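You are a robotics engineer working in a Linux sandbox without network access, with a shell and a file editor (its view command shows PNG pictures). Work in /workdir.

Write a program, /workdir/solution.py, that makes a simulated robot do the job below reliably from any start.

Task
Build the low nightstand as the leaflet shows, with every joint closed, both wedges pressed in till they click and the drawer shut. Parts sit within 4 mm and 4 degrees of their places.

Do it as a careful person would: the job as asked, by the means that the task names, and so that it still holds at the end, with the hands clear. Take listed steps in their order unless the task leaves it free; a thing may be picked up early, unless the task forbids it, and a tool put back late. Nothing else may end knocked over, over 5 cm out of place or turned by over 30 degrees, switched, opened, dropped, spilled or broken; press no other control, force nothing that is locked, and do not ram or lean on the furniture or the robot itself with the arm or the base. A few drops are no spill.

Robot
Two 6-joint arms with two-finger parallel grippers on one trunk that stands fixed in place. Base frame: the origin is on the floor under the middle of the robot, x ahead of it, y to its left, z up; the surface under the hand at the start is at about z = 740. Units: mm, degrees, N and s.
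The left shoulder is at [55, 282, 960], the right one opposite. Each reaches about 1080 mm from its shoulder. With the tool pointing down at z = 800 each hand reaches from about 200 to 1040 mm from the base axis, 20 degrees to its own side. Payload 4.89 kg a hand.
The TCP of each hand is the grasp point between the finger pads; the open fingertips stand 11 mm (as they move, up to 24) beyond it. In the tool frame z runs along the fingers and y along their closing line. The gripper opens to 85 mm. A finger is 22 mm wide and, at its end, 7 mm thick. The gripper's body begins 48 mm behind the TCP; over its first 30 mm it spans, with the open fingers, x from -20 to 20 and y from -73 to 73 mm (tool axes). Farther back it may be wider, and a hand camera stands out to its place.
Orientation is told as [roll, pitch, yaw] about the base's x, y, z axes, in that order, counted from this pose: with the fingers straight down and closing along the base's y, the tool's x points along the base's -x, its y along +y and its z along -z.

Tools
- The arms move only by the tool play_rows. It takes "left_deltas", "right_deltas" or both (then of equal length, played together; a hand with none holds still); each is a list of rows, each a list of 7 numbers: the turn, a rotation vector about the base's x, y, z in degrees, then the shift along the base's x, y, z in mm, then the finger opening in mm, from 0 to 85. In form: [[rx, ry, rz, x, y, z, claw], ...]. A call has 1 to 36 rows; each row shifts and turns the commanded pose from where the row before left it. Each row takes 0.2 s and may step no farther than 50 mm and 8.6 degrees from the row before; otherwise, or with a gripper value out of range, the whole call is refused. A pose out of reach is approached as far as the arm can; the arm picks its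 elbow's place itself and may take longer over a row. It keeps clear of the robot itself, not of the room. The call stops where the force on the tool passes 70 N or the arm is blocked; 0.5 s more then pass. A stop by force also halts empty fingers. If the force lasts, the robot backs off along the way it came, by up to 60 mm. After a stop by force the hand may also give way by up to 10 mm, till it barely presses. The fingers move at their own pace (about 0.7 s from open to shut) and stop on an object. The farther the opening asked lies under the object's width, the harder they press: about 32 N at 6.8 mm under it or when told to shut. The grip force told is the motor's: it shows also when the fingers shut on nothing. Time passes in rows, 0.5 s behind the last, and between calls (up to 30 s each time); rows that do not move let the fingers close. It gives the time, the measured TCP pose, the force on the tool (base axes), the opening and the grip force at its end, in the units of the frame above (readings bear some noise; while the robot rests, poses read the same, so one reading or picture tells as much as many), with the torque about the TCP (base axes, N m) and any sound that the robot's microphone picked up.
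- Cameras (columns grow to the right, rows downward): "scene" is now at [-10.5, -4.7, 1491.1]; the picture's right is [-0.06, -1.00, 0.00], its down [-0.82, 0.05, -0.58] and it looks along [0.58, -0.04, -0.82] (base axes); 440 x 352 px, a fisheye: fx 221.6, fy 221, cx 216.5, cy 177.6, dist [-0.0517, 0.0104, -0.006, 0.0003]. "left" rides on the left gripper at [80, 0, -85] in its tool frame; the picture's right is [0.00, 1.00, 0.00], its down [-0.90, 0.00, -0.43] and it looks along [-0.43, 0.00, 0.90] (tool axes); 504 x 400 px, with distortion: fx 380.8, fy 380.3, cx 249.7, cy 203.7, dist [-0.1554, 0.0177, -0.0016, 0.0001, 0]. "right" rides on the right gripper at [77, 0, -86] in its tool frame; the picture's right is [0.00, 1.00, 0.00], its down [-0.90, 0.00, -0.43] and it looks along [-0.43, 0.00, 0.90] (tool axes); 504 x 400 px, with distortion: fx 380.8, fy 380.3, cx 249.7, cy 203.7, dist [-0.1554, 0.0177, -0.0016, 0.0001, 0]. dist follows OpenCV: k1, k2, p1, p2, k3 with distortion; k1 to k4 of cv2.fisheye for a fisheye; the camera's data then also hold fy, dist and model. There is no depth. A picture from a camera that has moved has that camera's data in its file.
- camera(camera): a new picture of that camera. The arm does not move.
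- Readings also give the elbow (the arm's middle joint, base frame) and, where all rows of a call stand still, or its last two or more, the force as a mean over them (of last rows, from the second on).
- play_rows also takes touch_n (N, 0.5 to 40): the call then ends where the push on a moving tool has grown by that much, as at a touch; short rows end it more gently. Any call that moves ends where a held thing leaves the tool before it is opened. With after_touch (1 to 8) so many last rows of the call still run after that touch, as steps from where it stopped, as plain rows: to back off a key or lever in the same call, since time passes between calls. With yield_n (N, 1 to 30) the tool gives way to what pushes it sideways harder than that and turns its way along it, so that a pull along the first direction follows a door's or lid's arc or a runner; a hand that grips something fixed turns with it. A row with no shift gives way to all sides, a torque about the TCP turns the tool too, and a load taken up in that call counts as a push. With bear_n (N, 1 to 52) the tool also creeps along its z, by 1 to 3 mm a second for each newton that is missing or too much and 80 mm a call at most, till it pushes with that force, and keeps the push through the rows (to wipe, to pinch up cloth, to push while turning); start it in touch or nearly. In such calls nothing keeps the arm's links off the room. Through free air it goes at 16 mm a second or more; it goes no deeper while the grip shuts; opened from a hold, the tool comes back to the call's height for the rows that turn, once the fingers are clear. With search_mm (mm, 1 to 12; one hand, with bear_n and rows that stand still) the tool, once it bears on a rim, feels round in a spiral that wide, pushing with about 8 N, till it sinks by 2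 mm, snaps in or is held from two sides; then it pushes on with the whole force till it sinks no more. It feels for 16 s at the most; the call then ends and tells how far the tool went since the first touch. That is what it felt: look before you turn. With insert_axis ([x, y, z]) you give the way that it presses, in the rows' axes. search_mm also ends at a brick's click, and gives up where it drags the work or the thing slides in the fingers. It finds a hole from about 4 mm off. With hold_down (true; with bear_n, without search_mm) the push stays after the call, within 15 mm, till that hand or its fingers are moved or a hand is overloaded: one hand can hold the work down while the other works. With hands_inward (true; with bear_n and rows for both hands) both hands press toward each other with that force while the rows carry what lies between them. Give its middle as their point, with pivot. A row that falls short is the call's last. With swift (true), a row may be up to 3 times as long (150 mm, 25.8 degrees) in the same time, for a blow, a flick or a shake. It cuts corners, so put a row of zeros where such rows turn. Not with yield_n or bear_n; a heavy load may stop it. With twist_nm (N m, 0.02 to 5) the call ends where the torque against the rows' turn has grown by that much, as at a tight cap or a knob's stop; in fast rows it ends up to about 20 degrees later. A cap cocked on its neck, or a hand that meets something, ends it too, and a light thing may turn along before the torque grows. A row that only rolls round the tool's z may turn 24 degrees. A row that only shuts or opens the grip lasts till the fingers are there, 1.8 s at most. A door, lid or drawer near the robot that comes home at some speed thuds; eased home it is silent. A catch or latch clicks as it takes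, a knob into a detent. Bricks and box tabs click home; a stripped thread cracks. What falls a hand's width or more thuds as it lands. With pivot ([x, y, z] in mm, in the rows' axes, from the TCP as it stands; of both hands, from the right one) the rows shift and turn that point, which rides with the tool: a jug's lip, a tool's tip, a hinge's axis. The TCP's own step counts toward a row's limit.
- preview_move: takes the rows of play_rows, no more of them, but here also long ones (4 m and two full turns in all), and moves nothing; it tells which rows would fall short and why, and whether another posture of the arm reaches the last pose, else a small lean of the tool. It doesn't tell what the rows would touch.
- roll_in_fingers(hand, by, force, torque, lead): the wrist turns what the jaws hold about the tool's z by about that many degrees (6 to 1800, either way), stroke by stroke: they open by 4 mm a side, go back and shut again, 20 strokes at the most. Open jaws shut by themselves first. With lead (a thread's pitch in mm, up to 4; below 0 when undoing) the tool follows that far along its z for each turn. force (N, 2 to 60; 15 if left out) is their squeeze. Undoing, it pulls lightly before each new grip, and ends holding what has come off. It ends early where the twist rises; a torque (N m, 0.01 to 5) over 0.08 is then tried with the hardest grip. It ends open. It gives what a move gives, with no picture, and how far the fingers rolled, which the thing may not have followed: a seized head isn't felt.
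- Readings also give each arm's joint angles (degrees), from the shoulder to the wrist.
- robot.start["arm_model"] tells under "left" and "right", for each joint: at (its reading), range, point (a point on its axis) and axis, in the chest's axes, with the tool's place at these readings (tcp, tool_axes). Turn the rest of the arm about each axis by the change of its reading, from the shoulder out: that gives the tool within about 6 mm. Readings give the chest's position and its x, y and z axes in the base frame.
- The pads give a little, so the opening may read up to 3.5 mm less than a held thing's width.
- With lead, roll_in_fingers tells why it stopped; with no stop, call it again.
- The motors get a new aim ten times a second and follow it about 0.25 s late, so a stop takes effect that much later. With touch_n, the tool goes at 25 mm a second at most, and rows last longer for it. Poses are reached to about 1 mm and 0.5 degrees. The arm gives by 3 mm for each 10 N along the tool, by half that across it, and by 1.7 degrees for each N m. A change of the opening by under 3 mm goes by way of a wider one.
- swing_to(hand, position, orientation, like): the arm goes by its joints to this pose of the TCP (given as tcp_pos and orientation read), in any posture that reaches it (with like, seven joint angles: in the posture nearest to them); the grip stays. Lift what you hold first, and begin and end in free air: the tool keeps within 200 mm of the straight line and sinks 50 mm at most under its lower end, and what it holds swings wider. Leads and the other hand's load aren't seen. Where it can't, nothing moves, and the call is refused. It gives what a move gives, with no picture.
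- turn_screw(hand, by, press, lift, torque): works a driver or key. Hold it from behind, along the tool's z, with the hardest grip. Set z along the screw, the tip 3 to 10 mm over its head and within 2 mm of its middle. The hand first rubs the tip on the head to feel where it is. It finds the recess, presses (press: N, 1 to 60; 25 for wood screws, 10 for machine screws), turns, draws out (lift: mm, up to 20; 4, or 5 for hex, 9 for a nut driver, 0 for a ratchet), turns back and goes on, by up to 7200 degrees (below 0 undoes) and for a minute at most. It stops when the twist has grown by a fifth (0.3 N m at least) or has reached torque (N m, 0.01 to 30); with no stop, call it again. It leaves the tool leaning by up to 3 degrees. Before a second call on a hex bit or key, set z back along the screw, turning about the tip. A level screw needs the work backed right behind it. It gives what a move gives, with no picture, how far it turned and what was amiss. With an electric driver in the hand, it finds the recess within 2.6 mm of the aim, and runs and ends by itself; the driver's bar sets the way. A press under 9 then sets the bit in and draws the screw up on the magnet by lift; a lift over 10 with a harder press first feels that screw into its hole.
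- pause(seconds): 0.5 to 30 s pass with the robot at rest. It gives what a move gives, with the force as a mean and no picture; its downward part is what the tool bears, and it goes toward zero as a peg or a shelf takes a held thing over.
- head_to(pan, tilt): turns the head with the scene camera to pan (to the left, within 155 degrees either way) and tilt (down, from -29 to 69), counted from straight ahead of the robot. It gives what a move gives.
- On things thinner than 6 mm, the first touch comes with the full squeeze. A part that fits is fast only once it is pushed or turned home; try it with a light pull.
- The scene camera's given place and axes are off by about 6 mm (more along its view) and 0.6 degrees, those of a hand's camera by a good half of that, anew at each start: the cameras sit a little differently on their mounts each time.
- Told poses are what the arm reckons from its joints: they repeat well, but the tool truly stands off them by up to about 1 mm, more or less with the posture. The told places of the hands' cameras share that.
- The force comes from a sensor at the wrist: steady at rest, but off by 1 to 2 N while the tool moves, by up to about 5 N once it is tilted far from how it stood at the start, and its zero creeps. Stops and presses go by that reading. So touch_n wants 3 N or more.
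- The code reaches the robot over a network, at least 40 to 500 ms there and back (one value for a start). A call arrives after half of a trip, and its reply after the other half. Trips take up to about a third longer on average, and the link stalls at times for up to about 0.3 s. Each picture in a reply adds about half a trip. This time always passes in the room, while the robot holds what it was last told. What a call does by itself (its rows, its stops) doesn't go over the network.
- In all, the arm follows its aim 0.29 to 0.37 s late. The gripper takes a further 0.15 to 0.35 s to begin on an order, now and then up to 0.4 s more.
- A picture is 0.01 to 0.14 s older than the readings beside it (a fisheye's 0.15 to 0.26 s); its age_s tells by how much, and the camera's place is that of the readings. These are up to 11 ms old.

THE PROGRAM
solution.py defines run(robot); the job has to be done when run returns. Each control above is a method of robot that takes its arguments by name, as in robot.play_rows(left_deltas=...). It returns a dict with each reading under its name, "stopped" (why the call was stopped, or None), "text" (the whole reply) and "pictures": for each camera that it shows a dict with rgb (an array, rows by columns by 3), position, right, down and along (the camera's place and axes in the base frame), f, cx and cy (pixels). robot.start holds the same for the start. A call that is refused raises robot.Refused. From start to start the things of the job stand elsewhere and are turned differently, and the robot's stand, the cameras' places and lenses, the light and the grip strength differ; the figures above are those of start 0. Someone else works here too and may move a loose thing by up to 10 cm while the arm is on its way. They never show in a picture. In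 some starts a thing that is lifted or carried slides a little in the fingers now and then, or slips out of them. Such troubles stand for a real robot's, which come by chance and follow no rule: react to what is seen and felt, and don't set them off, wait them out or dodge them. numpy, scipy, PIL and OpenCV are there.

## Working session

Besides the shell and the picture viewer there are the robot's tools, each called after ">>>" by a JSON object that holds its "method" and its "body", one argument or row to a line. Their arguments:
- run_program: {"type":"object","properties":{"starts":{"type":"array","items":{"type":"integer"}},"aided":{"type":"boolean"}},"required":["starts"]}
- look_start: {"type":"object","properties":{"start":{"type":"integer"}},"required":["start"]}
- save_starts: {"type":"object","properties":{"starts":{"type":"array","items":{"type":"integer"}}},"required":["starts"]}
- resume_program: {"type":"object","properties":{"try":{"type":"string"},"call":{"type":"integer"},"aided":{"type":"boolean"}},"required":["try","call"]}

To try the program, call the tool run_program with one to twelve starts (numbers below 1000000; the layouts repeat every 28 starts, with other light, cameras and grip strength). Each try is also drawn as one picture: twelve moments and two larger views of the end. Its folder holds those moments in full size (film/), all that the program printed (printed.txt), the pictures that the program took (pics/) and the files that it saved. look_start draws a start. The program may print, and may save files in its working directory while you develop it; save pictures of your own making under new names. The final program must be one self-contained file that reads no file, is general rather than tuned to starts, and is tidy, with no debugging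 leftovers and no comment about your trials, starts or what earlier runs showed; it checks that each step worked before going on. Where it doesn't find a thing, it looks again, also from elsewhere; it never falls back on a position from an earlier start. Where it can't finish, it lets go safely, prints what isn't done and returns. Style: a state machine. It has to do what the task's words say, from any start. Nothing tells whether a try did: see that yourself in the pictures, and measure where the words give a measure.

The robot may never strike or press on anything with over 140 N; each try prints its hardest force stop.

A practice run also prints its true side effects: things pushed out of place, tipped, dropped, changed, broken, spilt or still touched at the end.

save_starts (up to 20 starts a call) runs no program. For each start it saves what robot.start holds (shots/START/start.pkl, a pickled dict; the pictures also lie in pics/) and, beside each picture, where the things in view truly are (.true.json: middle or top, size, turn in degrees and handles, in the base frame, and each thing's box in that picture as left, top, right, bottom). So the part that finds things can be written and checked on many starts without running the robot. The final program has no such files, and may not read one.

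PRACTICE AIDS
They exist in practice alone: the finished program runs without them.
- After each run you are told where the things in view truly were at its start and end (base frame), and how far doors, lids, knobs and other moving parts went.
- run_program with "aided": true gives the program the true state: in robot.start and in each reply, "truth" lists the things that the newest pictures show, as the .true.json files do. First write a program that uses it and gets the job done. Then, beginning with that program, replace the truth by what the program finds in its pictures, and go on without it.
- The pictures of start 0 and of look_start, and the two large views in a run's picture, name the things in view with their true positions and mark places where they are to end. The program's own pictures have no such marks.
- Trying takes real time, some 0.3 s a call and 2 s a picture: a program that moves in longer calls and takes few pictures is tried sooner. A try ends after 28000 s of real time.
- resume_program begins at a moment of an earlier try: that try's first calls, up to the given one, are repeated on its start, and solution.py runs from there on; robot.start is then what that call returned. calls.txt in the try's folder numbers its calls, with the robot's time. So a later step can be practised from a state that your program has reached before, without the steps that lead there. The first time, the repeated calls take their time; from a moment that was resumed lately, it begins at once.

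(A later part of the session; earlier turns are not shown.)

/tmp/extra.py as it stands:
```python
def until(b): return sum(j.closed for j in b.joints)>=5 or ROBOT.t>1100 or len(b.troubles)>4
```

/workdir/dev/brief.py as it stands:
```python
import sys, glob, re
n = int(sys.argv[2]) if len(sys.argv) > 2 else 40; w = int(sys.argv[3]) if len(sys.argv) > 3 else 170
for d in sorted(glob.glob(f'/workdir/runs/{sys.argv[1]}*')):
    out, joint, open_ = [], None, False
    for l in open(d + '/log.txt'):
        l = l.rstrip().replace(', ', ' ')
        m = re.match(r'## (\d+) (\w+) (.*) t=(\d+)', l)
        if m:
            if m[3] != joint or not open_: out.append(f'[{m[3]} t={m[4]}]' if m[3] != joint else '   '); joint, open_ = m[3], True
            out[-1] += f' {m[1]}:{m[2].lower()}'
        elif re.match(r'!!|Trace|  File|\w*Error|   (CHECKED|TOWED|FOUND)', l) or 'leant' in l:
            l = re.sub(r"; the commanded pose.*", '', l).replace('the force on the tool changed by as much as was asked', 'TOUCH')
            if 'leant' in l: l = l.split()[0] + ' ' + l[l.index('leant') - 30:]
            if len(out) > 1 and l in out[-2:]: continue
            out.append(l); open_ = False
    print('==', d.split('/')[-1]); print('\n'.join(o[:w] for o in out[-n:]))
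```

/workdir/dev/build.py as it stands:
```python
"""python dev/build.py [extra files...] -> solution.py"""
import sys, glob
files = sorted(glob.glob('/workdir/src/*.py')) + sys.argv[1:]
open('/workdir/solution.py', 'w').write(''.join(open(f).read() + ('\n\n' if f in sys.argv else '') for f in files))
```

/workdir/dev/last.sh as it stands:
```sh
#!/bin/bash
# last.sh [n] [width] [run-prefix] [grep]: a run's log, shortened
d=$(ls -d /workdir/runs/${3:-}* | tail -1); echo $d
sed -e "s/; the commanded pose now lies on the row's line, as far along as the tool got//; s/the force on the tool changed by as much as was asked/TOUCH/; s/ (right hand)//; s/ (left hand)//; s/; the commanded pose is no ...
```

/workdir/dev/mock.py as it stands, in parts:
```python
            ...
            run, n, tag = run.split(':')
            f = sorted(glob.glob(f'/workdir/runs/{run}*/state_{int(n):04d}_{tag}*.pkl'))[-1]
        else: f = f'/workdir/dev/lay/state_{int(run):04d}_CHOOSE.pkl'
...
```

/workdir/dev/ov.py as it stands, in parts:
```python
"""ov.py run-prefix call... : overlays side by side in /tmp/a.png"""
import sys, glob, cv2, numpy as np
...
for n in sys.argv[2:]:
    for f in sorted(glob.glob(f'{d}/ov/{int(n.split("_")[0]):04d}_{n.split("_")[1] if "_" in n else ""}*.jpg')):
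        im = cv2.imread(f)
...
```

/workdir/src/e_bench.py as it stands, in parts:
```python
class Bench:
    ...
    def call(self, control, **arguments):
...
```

>>> {"method": "run_program", "body": {
  "starts": [0,1,2,3],
  "aided": true
}}

```text
start 0: the program ran to its end; ended at 685 s after 236 calls; force stops 0; side effects: low board is still touched; picture: runs/028_start0/film.png
truly, at the start (base frame, mm): nightstand base middle [954.0, -114.0, 759.0], turned -86.0 degrees; grooved post middle [923.0, -309.0, 755.0], turned -90.0 degrees; left side arm middle [781.0, -579.0, 765.0], turned 148.0 degrees; grooved post middle [899.0, -381.0, 755.0], turned -89.0 degrees; right side arm middle [951.0, -552.0, 765.0], turned 29.0 degrees; back board middle [900.0, 97.0, 791.0], turned 0.0 degrees; back board middle [900.0, 147.0, 791.0], turned 0.0 degrees; back board middle [900.0, 197.0, 791.0], turned 0.0 degrees; lugged top panel middle [900.0, 247.0, 861.0], turned 0.0 degrees; oak-fronted drawer box middle [919.0, 404.0, 790.0], turned 173.0 degrees; walnut wedge middle [753.0, -80.0, 765.0], turned -90.0 degrees; walnut wedge middle [753.0, -140.0, 765.0], turned -90.0 degrees
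truly, at the end (base frame, mm): nightstand base middle [815.0, -311.0, 759.0], turned -175.0 degrees; grooved post middle [692.0, -431.0, 909.0], turned 4.0 degrees; grooved post middle [957.0, -409.0, 909.0], turned -175.0 degrees; right side arm middle [901.0, -638.0, 765.0], turned 35.0 degrees; back board middle [782.0, -87.0, 885.0], turned -47.0 degrees; back board middle [901.0, 147.0, 791.0], turned 0.0 degrees; back board middle [900.0, 197.0, 791.0], turned 0.0 degrees; lugged top panel middle [900.0, 247.0, 861.0], turned 0.0 degrees; oak-fronted drawer box middle [919.0, 404.0, 790.0], turned 173.0 degrees; walnut wedge middle [753.0, -80.0, 765.0], turned -90.0 degrees; walnut wedge middle [753.0, -140.0, 765.0], turned -90.0 degrees
PICK_UP: the post is not where it was
HAND_OVER: the back board is not where it was
HAND_OVER: the back board is not where it was
HAND_OVER: the back board is not where it was
HAND_OVER: the back board is not where it was
HAND_OVER: the back board is not where it was
calls 236 t 685.2 made 2

start 1: the program ran to its end; ended at 723 s after 256 calls; force stops 0; side effects: low board is still touched; picture: runs/028_start1/film.png
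truly, at the start (base frame, mm): nightstand base middle [962.0, -100.0, 759.0], turned -89.0 degrees; grooved post middle [910.0, -301.0, 755.0], turned -92.0 degrees; left side arm middle [780.0, -553.0, 765.0], turned 154.0 degrees; grooved post middle [917.0, -397.0, 755.0], turned -90.0 degrees; right side arm middle [944.0, -587.0, 765.0], turned 34.0 degrees; back board middle [900.0, 97.0, 791.0], turned 0.0 degrees; back board middle [900.0, 147.0, 791.0], turned 0.0 degrees; back board middle [900.0, 197.0, 791.0], turned 0.0 degrees; lugged top panel middle [900.0, 247.0, 861.0], turned 0.0 degrees; oak-fronted drawer box middle [897.0, 423.0, 790.0], turned -176.0 degrees; walnut wedge middle [753.0, -80.0, 765.0], turned -90.0 degrees; walnut wedge middle [753.0, -140.0, 765.0], turned -90.0 degrees
truly, at the end (base frame, mm): nightstand base middle [813.0, -307.0, 759.0], turned -175.0 degrees; left side arm middle [782.0, -653.0, 765.0], turned -176.0 degrees; grooved post middle [954.0, -406.0, 909.0], turned -175.0 degrees; back board middle [884.0, 94.0, 1012.0], turned -53.0 degrees; back board middle [900.0, 147.0, 791.0], turned 0.0 degrees; back board middle [900.0, 197.0, 791.0], turned 0.0 degrees; lugged top panel middle [900.0, 247.0, 861.0], turned 0.0 degrees; oak-fronted drawer box middle [897.0, 423.0, 790.0], turned -176.0 degrees
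SET_DOWN: the right hand has no free way
PICK_UP: the post is not where it was
HAND_OVER: the back board is not where it was
HAND_OVER: the back board is not where it was
HAND_OVER: the back board is not where it was
HAND_OVER: the back board is not where it was
HAND_OVER: the back board is not where it was
calls 256 t 722.6 made 2

start 2: the program ran to its end; ended at 739 s after 290 calls; force stops 0; side effects: low board is still touched; picture: runs/028_start2/film.png
truly, at the start (base frame, mm): nightstand base middle [926.0, -108.0, 759.0], turned -80.0 degrees; grooved post middle [905.0, -315.0, 755.0], turned -89.0 degrees; left side arm middle [789.0, -572.0, 765.0], turned 156.0 degrees; grooved post middle [907.0, -379.0, 755.0], turned -90.0 degrees; right side arm middle [1094.0, -554.0, 765.0], turned 19.0 degrees; back board middle [900.0, 97.0, 791.0], turned 0.0 degrees; back board middle [900.0, 147.0, 791.0], turned 0.0 degrees; back board middle [900.0, 197.0, 791.0], turned 0.0 degrees; lugged top panel middle [900.0, 247.0, 861.0], turned 0.0 degrees; oak-fronted drawer box middle [918.0, 409.0, 790.0], turned 175.0 degrees; walnut wedge middle [753.0, -80.0, 765.0], turned -90.0 degrees; walnut wedge middle [753.0, -140.0, 765.0], turned -90.0 degrees
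truly, at the end (base frame, mm): nightstand base middle [817.0, -312.0, 759.0], turned -171.0 degrees; grooved post middle [702.0, -440.0, 909.0], turned 9.0 degrees; left side arm middle [773.0, -639.0, 765.0], turned 156.0 degrees; grooved post middle [965.0, -401.0, 909.0], turned -171.0 degrees; right side arm middle [1094.0, -554.0, 765.0], turned 19.0 degrees; back board middle [717.0, -266.0, 1125.0], turned 15.0 degrees; back board middle [900.0, 147.0, 791.0], turned 0.0 degrees; back board middle [900.0, 197.0, 791.0], turned 0.0 degrees; lugged top panel middle [900.0, 247.0, 861.0], turned 0.0 degrees; oak-fronted drawer box middle [918.0, 409.0, 790.0], turned 175.0 degrees; walnut wedge middle [753.0, -80.0, 765.0], turned -90.0 degrees; walnut wedge middle [753.0, -140.0, 765.0], turned -90.0 degrees
JOIN: the left post does not go in
HAND_OVER: the back board is not where it was
HAND_OVER: the back board is not where it was
JOIN: the back board is not where it was
HAND_OVER: the right hand has no free way
HAND_OVER: the back board is not where it was
calls 290 t 738.9 made 2

start 3: the program ran to its end; ended at 810 s after 253 calls; force stops 0; side effects: none; picture: runs/028_start3/film.png
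truly, at the start (base frame, mm): nightstand base middle [950.0, -111.0, 759.0], turned -85.0 degrees; grooved post middle [907.0, -327.0, 755.0], turned -89.0 degrees; left side arm middle [788.0, -560.0, 765.0], turned 163.0 degrees; grooved post middle [943.0, -390.0, 755.0], turned -91.0 degrees; right side arm middle [943.0, -592.0, 765.0], turned 27.0 degrees; back board middle [900.0, 97.0, 791.0], turned 0.0 degrees; back board middle [900.0, 147.0, 791.0], turned 0.0 degrees; back board middle [900.0, 197.0, 791.0], turned 0.0 degrees; lugged top panel middle [900.0, 247.0, 861.0], turned 0.0 degrees; oak-fronted drawer box middle [898.0, 414.0, 790.0], turned 174.0 degrees; walnut wedge middle [753.0, -80.0, 765.0], turned -90.0 degrees; walnut wedge middle [753.0, -140.0, 765.0], turned -90.0 degrees
truly, at the end (base frame, mm): nightstand base middle [818.0, -313.0, 759.0], turned -176.0 degrees; grooved post middle [693.0, -432.0, 909.0], turned 4.0 degrees; left side arm middle [764.0, -659.0, 765.0], turned -164.0 degrees; grooved post middle [959.0, -413.0, 916.0], turned -176.0 degrees; right side arm middle [912.0, -622.0, 765.0], turned 31.0 degrees; back board middle [827.0, -422.0, 823.0], turned -176.0 degrees; back board middle [900.0, 147.0, 791.0], turned 0.0 degrees; back board middle [900.0, 197.0, 791.0], turned 0.0 degrees; lugged top panel middle [900.0, 247.0, 861.0], turned 0.0 degrees; oak-fronted drawer box middle [898.0, 414.0, 790.0], turned 174.0 degrees
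SET_DOWN: the right hand has no free way
PICK_UP: the post is not where it was
PICK_UP: the back board is not where it was
PICK_UP: the back board is not where it was
PICK_UP: the back board is not where it was
PICK_UP: the back board is not where it was
PICK_UP: the back board is not where it was
calls 253 t 809.5 made 3
```

```bash
cd /workdir; python dev/brief.py 028
```

```text
== 028_start0
[None t=0] 0:survey
[right post t=40] 26:pick_up 34:set_down 42:pick_up 48:join 59:check
   CHECKED right post CHOOSE [[0.2 0.3 0.2]] [ 0.2  0.3  0.2  0.  -0.   0.1]
[left side arm t=162] 65:slide
[left post t=183] 73:pick_up 81:set_down
[right side arm t=231] 89:slide
[left post t=254] 97:tow
   TOWED [882.0 -302.1 740.0] rot [-0.0 0.0 -24.45]
    109:pick_up
!! TROUBLE 111 PICK_UP the post is not where it was
    111:find
   FOUND post [ 793. -352.  793.] mine-true [-1.8 -2.2 0.0] tilt 90 62.0s
    147:find 147:pick_up 155:hand_over 166:hand_over 178:join 187:check
   CHECKED left post CHOOSE [[0.3 -0.2 0.5]] [-0.2  0.2  0.5 -0.1  0.1 -0.7]
[lowest back board t=528] 190:tow
   TOWED [814.5 -311.1 740.0] rot [0.0 -0.0 -85.29]
    202:pick_up 211:hand_over
!! TROUBLE 216 HAND_OVER the back board is not where it was
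    216:find 216:hand_over
!! TROUBLE 221 HAND_OVER the back board is not where it was
    221:find 221:hand_over
!! TROUBLE 226 HAND_OVER the back board is not where it was
    226:find 226:hand_over
!! TROUBLE 231 HAND_OVER the back board is not where it was
    231:find 231:hand_over
!! TROUBLE 236 HAND_OVER the back board is not where it was
== 028_start1
[None t=0] 0:survey
[right post t=42] 26:pick_up 34:set_down 42:pick_up 51:join 92:check
   CHECKED right post CHOOSE [[-0.1 0.2 0.4]] [ 0.2  0.2  0.4 -0.1  0.5 -1. ]
[left side arm t=218] 98:slide
[left post t=243] 106:pick_up 114:set_down
!! TROUBLE 115 SET_DOWN the right hand has no free way
    115:find 115:set_down
[right side arm t=303] 122:slide
[left post t=330] 130:tow
   TOWED [883.1 -301.4 740.0] rot [0.0 0.0 -24.45]
    142:pick_up
!! TROUBLE 144 PICK_UP the post is not where it was
    144:find
   FOUND post [ 792. -356.  793.] mine-true [-0.7 -5.6 -0.0] tilt 90 2.2s
    152:find 152:pick_up 160:hand_over 174:hand_over 188:join 206:check
   CHECKED left post CHOOSE [[0.7 -0.4 0.4]] [-0.9  0.3  0.4  0.  -0.2 -1.1]
[lowest back board t=569] 209:tow
   TOWED [813.6 -307.2 740.0] rot [-0.0 -0.0 -85.34]
    222:pick_up 231:hand_over
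!! TROUBLE 236 HAND_OVER the back board is not where it was
    236:find 236:hand_over
!! TROUBLE 241 HAND_OVER the back board is not where it was
    241:find 241:hand_over
!! TROUBLE 246 HAND_OVER the back board is not where it was
    246:find 246:hand_over
!! TROUBLE 251 HAND_OVER the back board is not where it was
    251:find 251:hand_over
!! TROUBLE 256 HAND_OVER the back board is not where it was
== 028_start2
[None t=0] 0:survey
[right post t=40] 26:pick_up 34:set_down 42:pick_up 50:join 76:check
   CHECKED right post CHOOSE [[0.2 -0.0 0.1]] [ 0.3 -0.   0.1 -0.   0.2 -1.3]
[left side arm t=182] 80:slide
[left post t=207] 88:pick_up 96:set_down 104:tow
   TOWED [889.5 -300.4 740.0] rot [0.0 0.01 -26.43]
    116:pick_up 126:hand_over 138:join
!! TROUBLE 177 JOIN the left post does not go in
    178:find 178:join
204 .8 g=19.3 ['the right forearm leant on something up to 45 N' 'hardest press of base trunk or arm so far: 42 N']
205 1.4 g=0.2 ['the right forearm leant on something up to 65 N' 'hardest press of base trunk or arm so far: 58 N']
206 1.4 g=0.1 ['the right forearm leant on something up to 38 N' 'hardest press of base trunk or arm so far: 58 N']
    206:check
   CHECKED left post CHOOSE [[0.5 0.0 0.1]] [-0.5 -0.   0.1  0.  -0.1 -0.7]
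[lowest back board t=486] 209:tow
   TOWED [806.2 -302.5 740.0] rot [-0.0 0.0 -81.46]
    221:tow
   TOWED [811.3 -307.2 740.0] rot [-0.0 0.0 -83.64]
    232:pick_up 241:hand_over
!! TROUBLE 246 HAND_OVER the back board is not where it was
    246:find 246:hand_over
!! TROUBLE 251 HAND_OVER the back board is not where it was
    251:find 251:hand_over 263:join
!! TROUBLE 282 JOIN the back board is not where it was
    283:find 283:hand_over
!! TROUBLE 284 HAND_OVER the right hand has no free way
    285:find 285:hand_over
!! TROUBLE 290 HAND_OVER the back board is not where it was
== 028_start3
[None t=0] 0:survey
[right post t=48] 26:pick_up 34:set_down 42:pick_up 50:join 66:check
   CHECKED right post CHOOSE [[0.3 0.4 -0.8]] [ 0.4  0.4 -0.8  0.   0.2 -0.1]
[left side arm t=190] 70:slide
[left post t=217] 78:pick_up 86:set_down
!! TROUBLE 87 SET_DOWN the right hand has no free way
    87:find 87:set_down
[right side arm t=280] 94:slide
[left post t=306] 102:tow
   TOWED [881.9 -301.1 740.0] rot [0.0 0.0 -24.46]
    114:pick_up
!! TROUBLE 116 PICK_UP the post is not where it was
    116:find
   FOUND post [ 797. -344.  793.] mine-true [1.3 5.0 -0.0] tilt 90 15.3s
    128:find 128:pick_up 136:join 147:check
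   CHECKED left post CHOOSE [[0.6 -0.4 0.2]] [-0.7  0.4  0.2 -0.  -0.1 -0.3]
[lowest back board t=470] 153:tow
   TOWED [817.6 -313.1 740.0] rot [0.0 -0.0 -86.15]
    166:pick_up 175:hand_over 187:join 199:check
   CHECKED lowest back board CHOOSE [[0.4 0.1 0.5] [-3.7 0.1 0.8]] [-0.3  1.9  0.4  0.1 -0.3  0.1]
[middle back board t=655] 206:pick_up
!! TROUBLE 209 PICK_UP the back board is not where it was
    210:find
   FOUND back board [899. 146. 791.] mine-true [-0.8 -0.7 -0.0] tilt 0 0.7s
    218:find 218:pick_up
!! TROUBLE 220 PICK_UP the back board is not where it was
    221:find
   FOUND back board [899. 146. 791.] mine-true [-0.7 -0.6 -0.0] tilt 0 1.1s
    229:find 229:pick_up
!! TROUBLE 231 PICK_UP the back board is not where it was
    232:find
   FOUND back board [899. 146. 791.] mine-true [-0.6 -0.8 -0.0] tilt 0 1.0s
    240:find 240:pick_up
!! TROUBLE 242 PICK_UP the back board is not where it was
    243:find
   FOUND back board [899. 146. 791.] mine-true [-0.8 -0.7 -0.0] tilt 0 0.9s
    251:find 251:pick_up
!! TROUBLE 253 PICK_UP the back board is not where it was
```

```bash
cd /workdir; dev/last.sh 500 200 028_start0 '^(##|!!|   )' | sed -n '/## 202/,/## 216 FIND/p'; dev/last.sh 500 200 028_start3 '^(##|!!|   )' | sed -n '/## 166/,/## 210 FIND/p'; cat > dev/ovs.py <<'E'
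"""ovs.py run:call[_name]... : small overlays in /tmp/a.png"""
import sys, glob, cv2, numpy as np
ims = []
for a in sys.argv[1:]:
    run, calls = a.split(':'); d = sorted(glob.glob(f'/workdir/runs/{run}*'))[-1]
    for n in calls.split(','):
        for f in sorted(glob.glob(f'{d}/ov/{int(n.split("_")[0]):04d}_{n.split("_")[1] if "_" in n else ""}*.jpg')):
            im = cv2.imread(f)
            for k in range(im.shape[1] // 1008):
                ims.append(cv2.putText(cv2.resize(im[:, k * 1008:(k + 1) * 1008], (630, 500), interpolation=cv2.INTER_AREA), d[-2:] + ' ' + f.split('/')[-1][:-4], (5, 22), 0, .7, (0, 255, 255), 2))
n = min(3 if len(ims) != 4 else 2, len(ims)); print(len(ims))
while len(ims) % n: ims.append(ims[0] * 0)
cv2.imwrite('/tmp/a.png', np.vstack([np.hstack(ims[i:i + n]) for i in range(0, len(ims), n)]))
E
python dev/ovs.py 028_start0:204,216 028_start3:209,220 028_start1:236 028_start2:246
```

```text
## 202 PICK_UP lowest back board t=568
   FIT back board 1 n=87 share=0.90 moved [ 0.3  0.1 -0.   0.  -0.  -0. ] mine-true [-0.0 -0.9 -0.1] tilt 0
   FIT back board 1 n=68 share=0.96 moved [ 0.2  0.3 -0.7  0.1 -1.3  0. ] mine-true [-0.3 -0.8 1.9] tilt 0
   doubt 6.76 -> 0.28 with 1 views 0.3s
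   FIT back board 2 n=217 share=0.80 moved [ 1.   0.8 -0.6  0.1 -0.   0.3] mine-true [-0.9 -0.4 -1.0] tilt 0
   STEP HAND_OVER hand 0 w 8.0 cover 1.00 [-1. 86. 77.] [ 0.   -0.96 -0.26] station [783. -99. 885.] 2205 0.9s
## 211 HAND_OVER lowest back board t=596
   FIT back board 1 n=69 share=0.95 moved [ 0.1 -0.2 -0.3  0.  -2.  -0.2] mine-true [-1.5 -2.3 1.0] tilt 90
   FIT back board 1 n=165 share=0.98 moved [ 9.9 -0.6 27.9  0.   2.1  0. ] mine-true [28.6 -6.7 0.1] tilt 90
!! TROUBLE 216 HAND_OVER the back board is not where it was
## 216 FIND lowest back board t=615
## 166 PICK_UP lowest back board t=516
   FIT back board 1 n=82 share=0.80 moved [ 0.1 -0.1 -0.   0.  -0.   0.1] mine-true [-0.2 -1.2 -0.1] tilt 0
   FIT back board 1 n=96 share=0.92 moved [ 0.8  0.   0.9 -0.  -1.8  0. ] mine-true [1.6 -1.3 1.8] tilt 0
   doubt 1.43 -> 0.25 with 1 views 0.6s
   FIT back board 2 n=248 share=0.79 moved [ 1.3  0.4 -0.1  0.1 -0.1  0.4] mine-true [-0.2 -1.3 -0.5] tilt 0
   STEP HAND_OVER hand 0 w 8.0 cover 1.00 [-0. 96. 71.] [ 0.   -0.86 -0.5 ] station [ 897.   87. 1013.] 2205 0.9s
## 175 HAND_OVER lowest back board t=547
   FIT back board 1 n=84 share=0.90 moved [-0.6 -0.2  0.8  0.1 -1.  -0.2] mine-true [-0.1 -2.3 0.3] tilt 89
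   FIT back board 1 n=168 share=0.97 moved [ 0.5  0.2 -4.1 -0.   0.4 -0. ] mine-true [-2.9 0.4 0.2] tilt 89
   FIT back board 1 n=136 share=0.94 moved [ 0.1  0.   0.5  0.2  0.9 -0. ] mine-true [-3.6 0.3 1.4] tilt 90
   STEP JOIN hand 1 w 8.0 cover 0.97 [ -0. -56.  78.] [ 0.   -0.27 -0.96] station None None 0.4s
## 187 JOIN lowest back board t=585
   FIT back board 1 n=137 share=0.89 moved [-0.1  0.  -0.4 -0.1 -0.4  0. ] mine-true [0.6 -0.2 2.1] tilt 0
   doubt 4.07 -> 1.19 with 2 views 0.3s
   FIT back board 3 n=349 share=0.81 moved [-0.4  0.6  1.5  0.   0.   0. ] mine-true [-0.0 -0.9 0.9] tilt 0
   ALL back board 3 n=361 share=0.82 moved [-0.5  1.4  0.5 -0.1  0.   0. ] mine-true [-0.5 -2.4 0.6] tilt 0
   ALL post 3 n=447 share=0.86 moved [-2.1 -1.1  0.8 -0.1  0.6 -0. ] mine-true [-0.1 -0.2 1.1] tilt 0
   ALL post 3 n=481 share=0.79 moved [ 0.5  2.5 -0.6 -0.2 -0.1  1.5] mine-true [3.1 -2.7 -6.6] tilt 180
   view errors [[1.9 -1.0 0.8] [0.1 0.2 -0.8] [0.3 0.8 -1.6]]
      align [[0.77 -0.38 0.1] [0.81 -0.38 -0.04]]
      align [[-0.23 -0.31 0.4] [-0.18 -0.31 0.26]]
## 199 CHECK lowest back board t=627
   doubt 4.06 -> 0.77 with 2 views 1.7s
   FIT back board 3 n=580 share=0.85 moved [-2.1 -2.1  1.1  0.  -0.3  0.5] mine-true [-2.3 -0.0 0.8] tilt 0
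   ALL back board 3 n=567 share=0.86 moved [ 0.4  2.1 -0.5  0.1  0.1  0. ] mine-true [-0.2 -0.3 0.4] tilt 0
   ALL post 3 n=376 share=0.79 moved [-0.4 -1.5 -0.7  0.1 -0.   2.1] mine-true [-1.6 0.1 0.4] tilt 0
   ALL post 3 n=297 share=0.81 moved [ 0.3 -1.   0.8  0.9 -0.4  0. ] mine-true [1.1 -3.0 -5.8] tilt 180
   view errors [[0.2 -1.6 -0.6] [1.0 -0.4 0.4] [-0.4 0.4 -1.2]]
   CHECKED lowest back board CHOOSE [[0.4 0.1 0.5] [-3.7 0.1 0.8]] [-0.3  1.9  0.4  0.1 -0.3  0.1]
   STEP PICK_UP hand 0 w 8.0 cover 1.00 [ 0. 97. 62.] [-0.   -0.87 -0.5 ] station [810.  52. 908.] 2466 3.3s
## 206 PICK_UP middle back board t=655
   FIT back board 1 n=72 share=0.87 moved [15.6  0.5  0.  -0.  -0.   0.4] mine-true [15.2 -0.4 -0.0] tilt 0
!! TROUBLE 209 PICK_UP the back board is not where it was
## 210 FIND middle back board t=675
5
```

View /tmp/a.png

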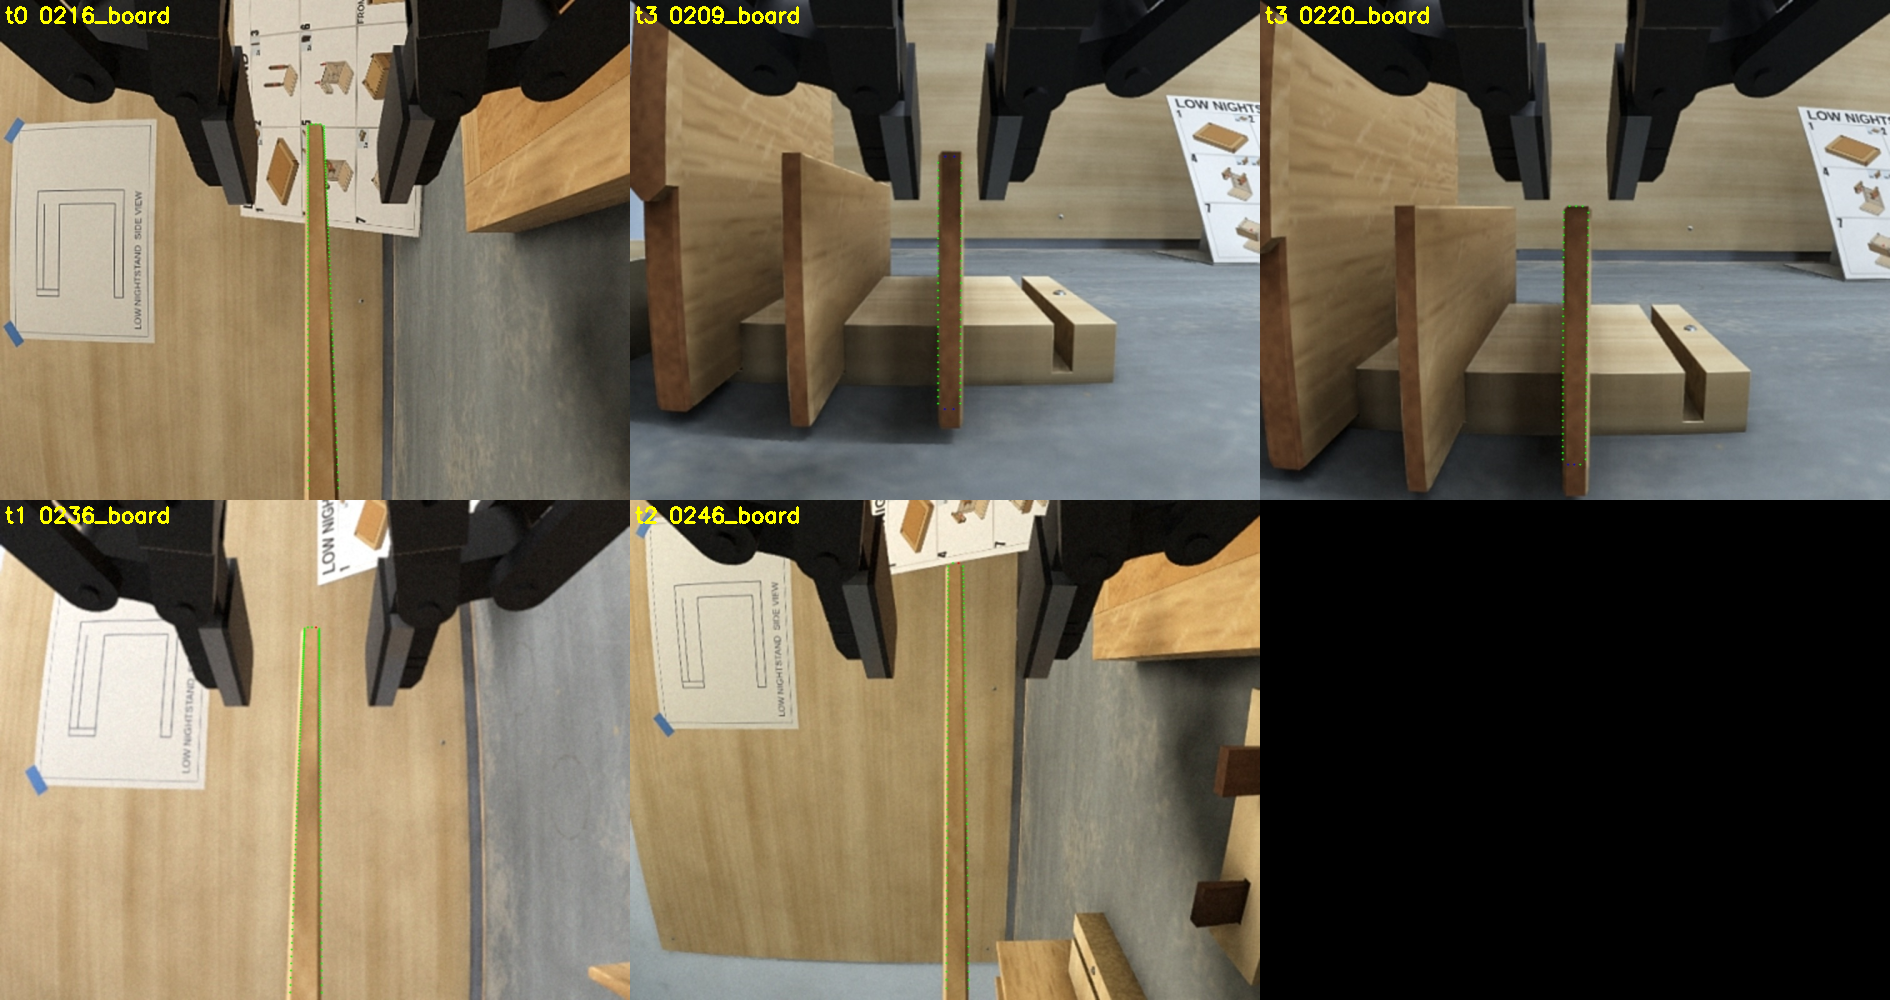

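```bash
cd /workdir; ls; wc -l src/*.py; cat dev/mk.sh; cat dev/hook.py; cat dev/main.py
```

```text
__pycache__
bak
dev
pics
runs
shots
solution.py
src
start0
   260 src/a_geometry.py
    96 src/a_kinematics.py
    59 src/b_parts.py
   384 src/c_vision.py
   277 src/d_motion.py
    32 src/e_bench.py
   229 src/f_finding.py
   116 src/g_grasps.py
   355 src/h_planning.py
   161 src/i_handling.py
   233 src/j_joints.py
   184 src/z_machine.py
  2386 total
#!/bin/bash
# mk.sh [run-prefix call] [extra python]: dev build, optionally resuming from the last state at that call
cd /workdir; : > /tmp/extra.py
if [ -n "$1" ] && [ "$1" != - ]; then f=$(ls -tr /workdir/runs/$1*/state_$(printf %04d $2)_${4:-}*.pkl | tail -1); echo "RESUME = '$f'" >> /tmp/extra.py; echo $f; fi
[ -n "$3" ] && echo "$3" >> /tmp/extra.py
python dev/build.py dev/hook.py dev/main.py /tmp/extra.py && python -m py_compile solution.py

# ---- development aids (never part of the final program) ----
import pickle, time, sys, traceback
np.set_printoptions(suppress=True, linewidth=220, precision=2)
LOG = open('log.txt', 'w', buffering=1)
def log(*a): print(*a, file=LOG)
class Proxy:
    def __init__(s, robot, n=0):
        s._r, s.n, s.start, s.Refused, s.truth, s.t = robot, n, robot.start, robot.Refused, None, 0
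    def __getattr__(s, name):
        f = getattr(s._r, name)
        def call(**k):
            t0 = time.time()
            s.n += 1
            try: r = f(**k)
            except s.Refused as e:
                log(s.n, name, 'REFUSED', e); raise
            if r.get('truth'): s.truth = r['truth']
            o = {a: (np.round(b, 2).tolist() if not isinstance(b, (str, bool)) else b) for a, b in k.items() if not a.endswith('_deltas')}
            msg = ''
            for h in ('left', 'right'):
                if h + '_deltas' in k:
                    d = np.array(k[h + '_deltas'])
                    msg += f" {h[0].upper()}x{len(d)} d={d[:, 3:6].sum(0).round(1).tolist()} c={d[-1, 6]:.0f} -> {r[h + '_tcp_pos']} {r[h + '_orientation']} F{r[h + '_wrist_force']} M{r[h + '_moment']} w={r[h + '_width']} g={r[h + '_grip_force']}"
            extra = [l for l in r['text'].split('\n') if l and not l.startswith(('time', 'left_', 'right_', 'chest', 'head ', 'left joints', 'right joints'))] if name != 'camera' else ''
            s.t = r.get('time', s.t)
            log(f"{s.n} t={s.t} {name if name != 'play_rows' else ''}{o or ''}{msg}", extra or '')
            return r
        return call
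class _P(pickle.Pickler):
    def persistent_id(s, o):
        if isinstance(o, Proxy): return 'ROBOT'
        if isinstance(o, (type, Shape)) or type(o).__name__ in ('Kind', 'function'):
            for k, v in globals().items():
                if v is o: return k
class _U(pickle.Unpickler):
    def persistent_load(s, k): return s.robot if k == 'ROBOT' else globals()[k]
def save_state(robot, obj, tag):
    with open(f'state_{robot.n:04d}_{tag}.pkl', 'wb') as f: _P(f).dump(obj)
def load_state(robot, path):
    u = _U(open(path, 'rb')); u.robot = robot
    if robot is not None: robot.n = int(path.split('state_')[1][:4])
    b = u.load(); b.state = State[path.split('state_')[1][5:-4]]
    return b
def pose_text(T):
    return f"{T[:3, 3].round(1).tolist()} rot {turn_vector(T[:3, :3]).round(2).tolist()}"
def upgrade(builder):
    """bring the pickled state up to date with the source"""
    b = builder.bench; old = {j.name: j for j in builder.joints}; new = leaflet(b)
    for j in new:
        if j.name in old:
            o = old[j.name]; j.part = o.part; j.closed = getattr(o, 'closed', bool(o.part))
            for k in ('presses', 'clicks_before'):
                if hasattr(o, k): setattr(j, k, getattr(o, k))
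            if builder.joint is o: builder.joint = j
    builder.joints = new; builder.troubles = []; builder.states = 0
    for o, k, v in [(builder, 'missing', {}), (builder, 'path', None), (b, 'attempt', None), (b, 'failed', []), (b, 'clicks', 0)] + [(t, 'rested', None) for t in b.things]:
        if not hasattr(o, k): setattr(o, k, v)
import os
os.makedirs('ov', exist_ok=True)
def draw(v, things, all_things, sc=2, span=2):
    im = cv2.resize(np.ascontiguousarray(v.rgb[:, :, ::-1]), None, fx=sc, fy=sc, interpolation=cv2.INTER_CUBIC)
    for t in things:
        m = EdgeMatch(v, t, all_things, span)
        for p, o, w in zip(m.pixels, m.offsets, m.weights):
            c = (255, 0, 0) if w < .2 else (0, 255, 0) if abs(o) < .7 else (0, 0, 255)
            cv2.circle(im, tuple(np.round(((p + .5) * sc - .5) * 16).astype(int)), 16, c, -1, cv2.LINE_AA, 4)
    return np.ascontiguousarray(im[::-1, ::-1])
def rel(a, b):
    d = inv(a) @ b
    return np.r_[d[:3, 3], turn_vector(d[:3, :3])].round(1)
def truth_of(thing):
    ts = [t for t in (ROBOT.truth or []) if thing.name.split()[-1] in t['name']]
    if not ts: return ''
    t = min(ts, key=lambda t: norm(np.array(t['centre']) - thing.middle))
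    return f"mine-true {(thing.middle - t['centre']).round(1).tolist()} tilt {t['tilt']}"
_refit = refit
def refit(views, thing, spread, things, guesses=()):
    before, pivot = thing.pose, pivot_of(thing)
    out = _refit(views, thing, spread, things, guesses)
    log('   FIT', thing.name, len(views), 'n=%d share=%.2f' % out, 'moved', rel(pivot, thing.pose @ inv(before) @ pivot), truth_of(thing))
    cv2.imwrite(f'ov/{ROBOT.n:04d}_{thing.name.split()[-1]}.jpg', np.hstack([draw(v, [thing], things) for v in views[-2:]]))
    return out
_confirm_all = confirm_all
def confirm_all(views, spreads):
    before = {t: (t.pose, pivot_of(t)) for t in spreads}; things = views[0].hand.bench.things
    try: _confirm_all(views, spreads)
    finally:
        for t, (p, v) in before.items():
            log('   ALL', t.name, len(views), 'n=%d share=%.2f' % support(views, [t], things), 'moved', rel(v, t.pose @ inv(p) @ v), truth_of(t))
        log('   view errors', [v.own_error.round(1).tolist()[:3] for v in views])
        cv2.imwrite(f'ov/{ROBOT.n:04d}_all.jpg', np.hstack([draw(v, list(spreads), things) for v in views]))
_look_into = look_into
def look_into(q, *a):
    d = q.doubt(); t0 = time.process_time(); views = _look_into(q, *a); log('   doubt %.2f -> %.2f with %d views, %.1fs' % (d, q.doubt(), len(views), time.process_time() - t0)); return views
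_glide = Hand.glide
def glide(self, *a, **k):
    _glide(self, *a, **k)
    f = sys._getframe(1)
    if f.f_code.co_name == 'align': log('      align', f.f_locals['self'].error(self.load, f.f_locals['by']).round(2).tolist())
Hand.glide = glide
_advance = Builder.advance
def advance(self):
    if self.state.name != 'PLAN':
        g = self.grasps
        if self.state.name not in ('PICK_UP', 'HAND_OVER'): self.grasps = None
        tr = self.troubles
        if self.state.name != 'RECOVER': self.troubles = [(s, Trouble(str(t))) for s, t in tr]
        if self.state.name not in ('PICK_UP', 'HAND_OVER', 'RECOVER'): save_state(ROBOT, self, self.state.name)
        self.grasps = g; self.troubles = tr
    s = self.state; t0 = time.process_time(); miss = list(self.missing)
    if s.name not in ('CHOOSE', 'PLAN', 'RECOVER'): log('##', ROBOT.n, s.name, self.joint and self.joint.name, 't=%.0f' % ROBOT.t)
    _advance(self)
    if self.state.name == 'RECOVER': log('!! TROUBLE', ROBOT.n, s.name, self.troubles[-1][1])
    if s.name == 'FIND' and miss and self.state.name != 'RECOVER': t = miss[0]; log('   FOUND', t.name, t.middle.round(), truth_of(t), '%.1fs' % (time.process_time() - t0))
    if s.name == 'SURVEY': log([h.mount_error for h in self.bench.hands], [(t.name, t.middle.round().tolist()) for t in self.bench.things])
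    if s.name == 'CHECK' and self.joint.part: log('   CHECKED', self.joint.name, self.state.name, self.joint.error(self.joint.part).round(1).tolist(), rel(self.joint.seat, self.joint.part.local))
    if s.name == 'TOW': log('   TOWED', pose_text(self.bench.base.pose))
    if s.name == 'PLAN' and self.state.name == 'SLIDE': log('   STEP SLIDE', self.step.part.name, self.step.by.round(), self.step.tool[:3, 2], '%.1fs' % (time.process_time() - t0))
    if s.name == 'PLAN' and self.state.name != 'RECOVER' and self.step is not None and hasattr(self.step, 'hold'):
        g = self.grasps; i = self.step.hold[1]
        log('   STEP', self.state.name, 'hand', self.step.hold[0], 'w', g.widths[i], 'cover %.2f' % g.covers[i], g.poses[i][:3, 3].round(), g.poses[i][:3, 2], 'station', None if self.step.station is None else place(self.step.station, self.part.shape.centroid).round(), self.step.taken, '%.1fs' % (time.process_time() - t0))
Builder.advance = advance
def run(robot):
    global ROBOT
    ROBOT = Proxy(robot)
    if RESUME:
        builder = load_state(ROBOT, RESUME)
        if 'left_tcp_pos' in robot.start:
            for h in builder.bench.hands: h.read(robot.start)
        patch(builder)
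    else: builder = Builder(ROBOT)
    try:
        while builder.state is not State.END and not until(builder): builder.advance()
        after(builder)
    except Exception:
        log(traceback.format_exc()[-700:]); print('CRASH')
    print('calls', ROBOT.n, 't', ROBOT.t, 'made', sum(j.closed for j in builder.joints))
RESUME = None
def patch(builder): upgrade(builder)
def until(builder): return False
def after(builder): pass
```

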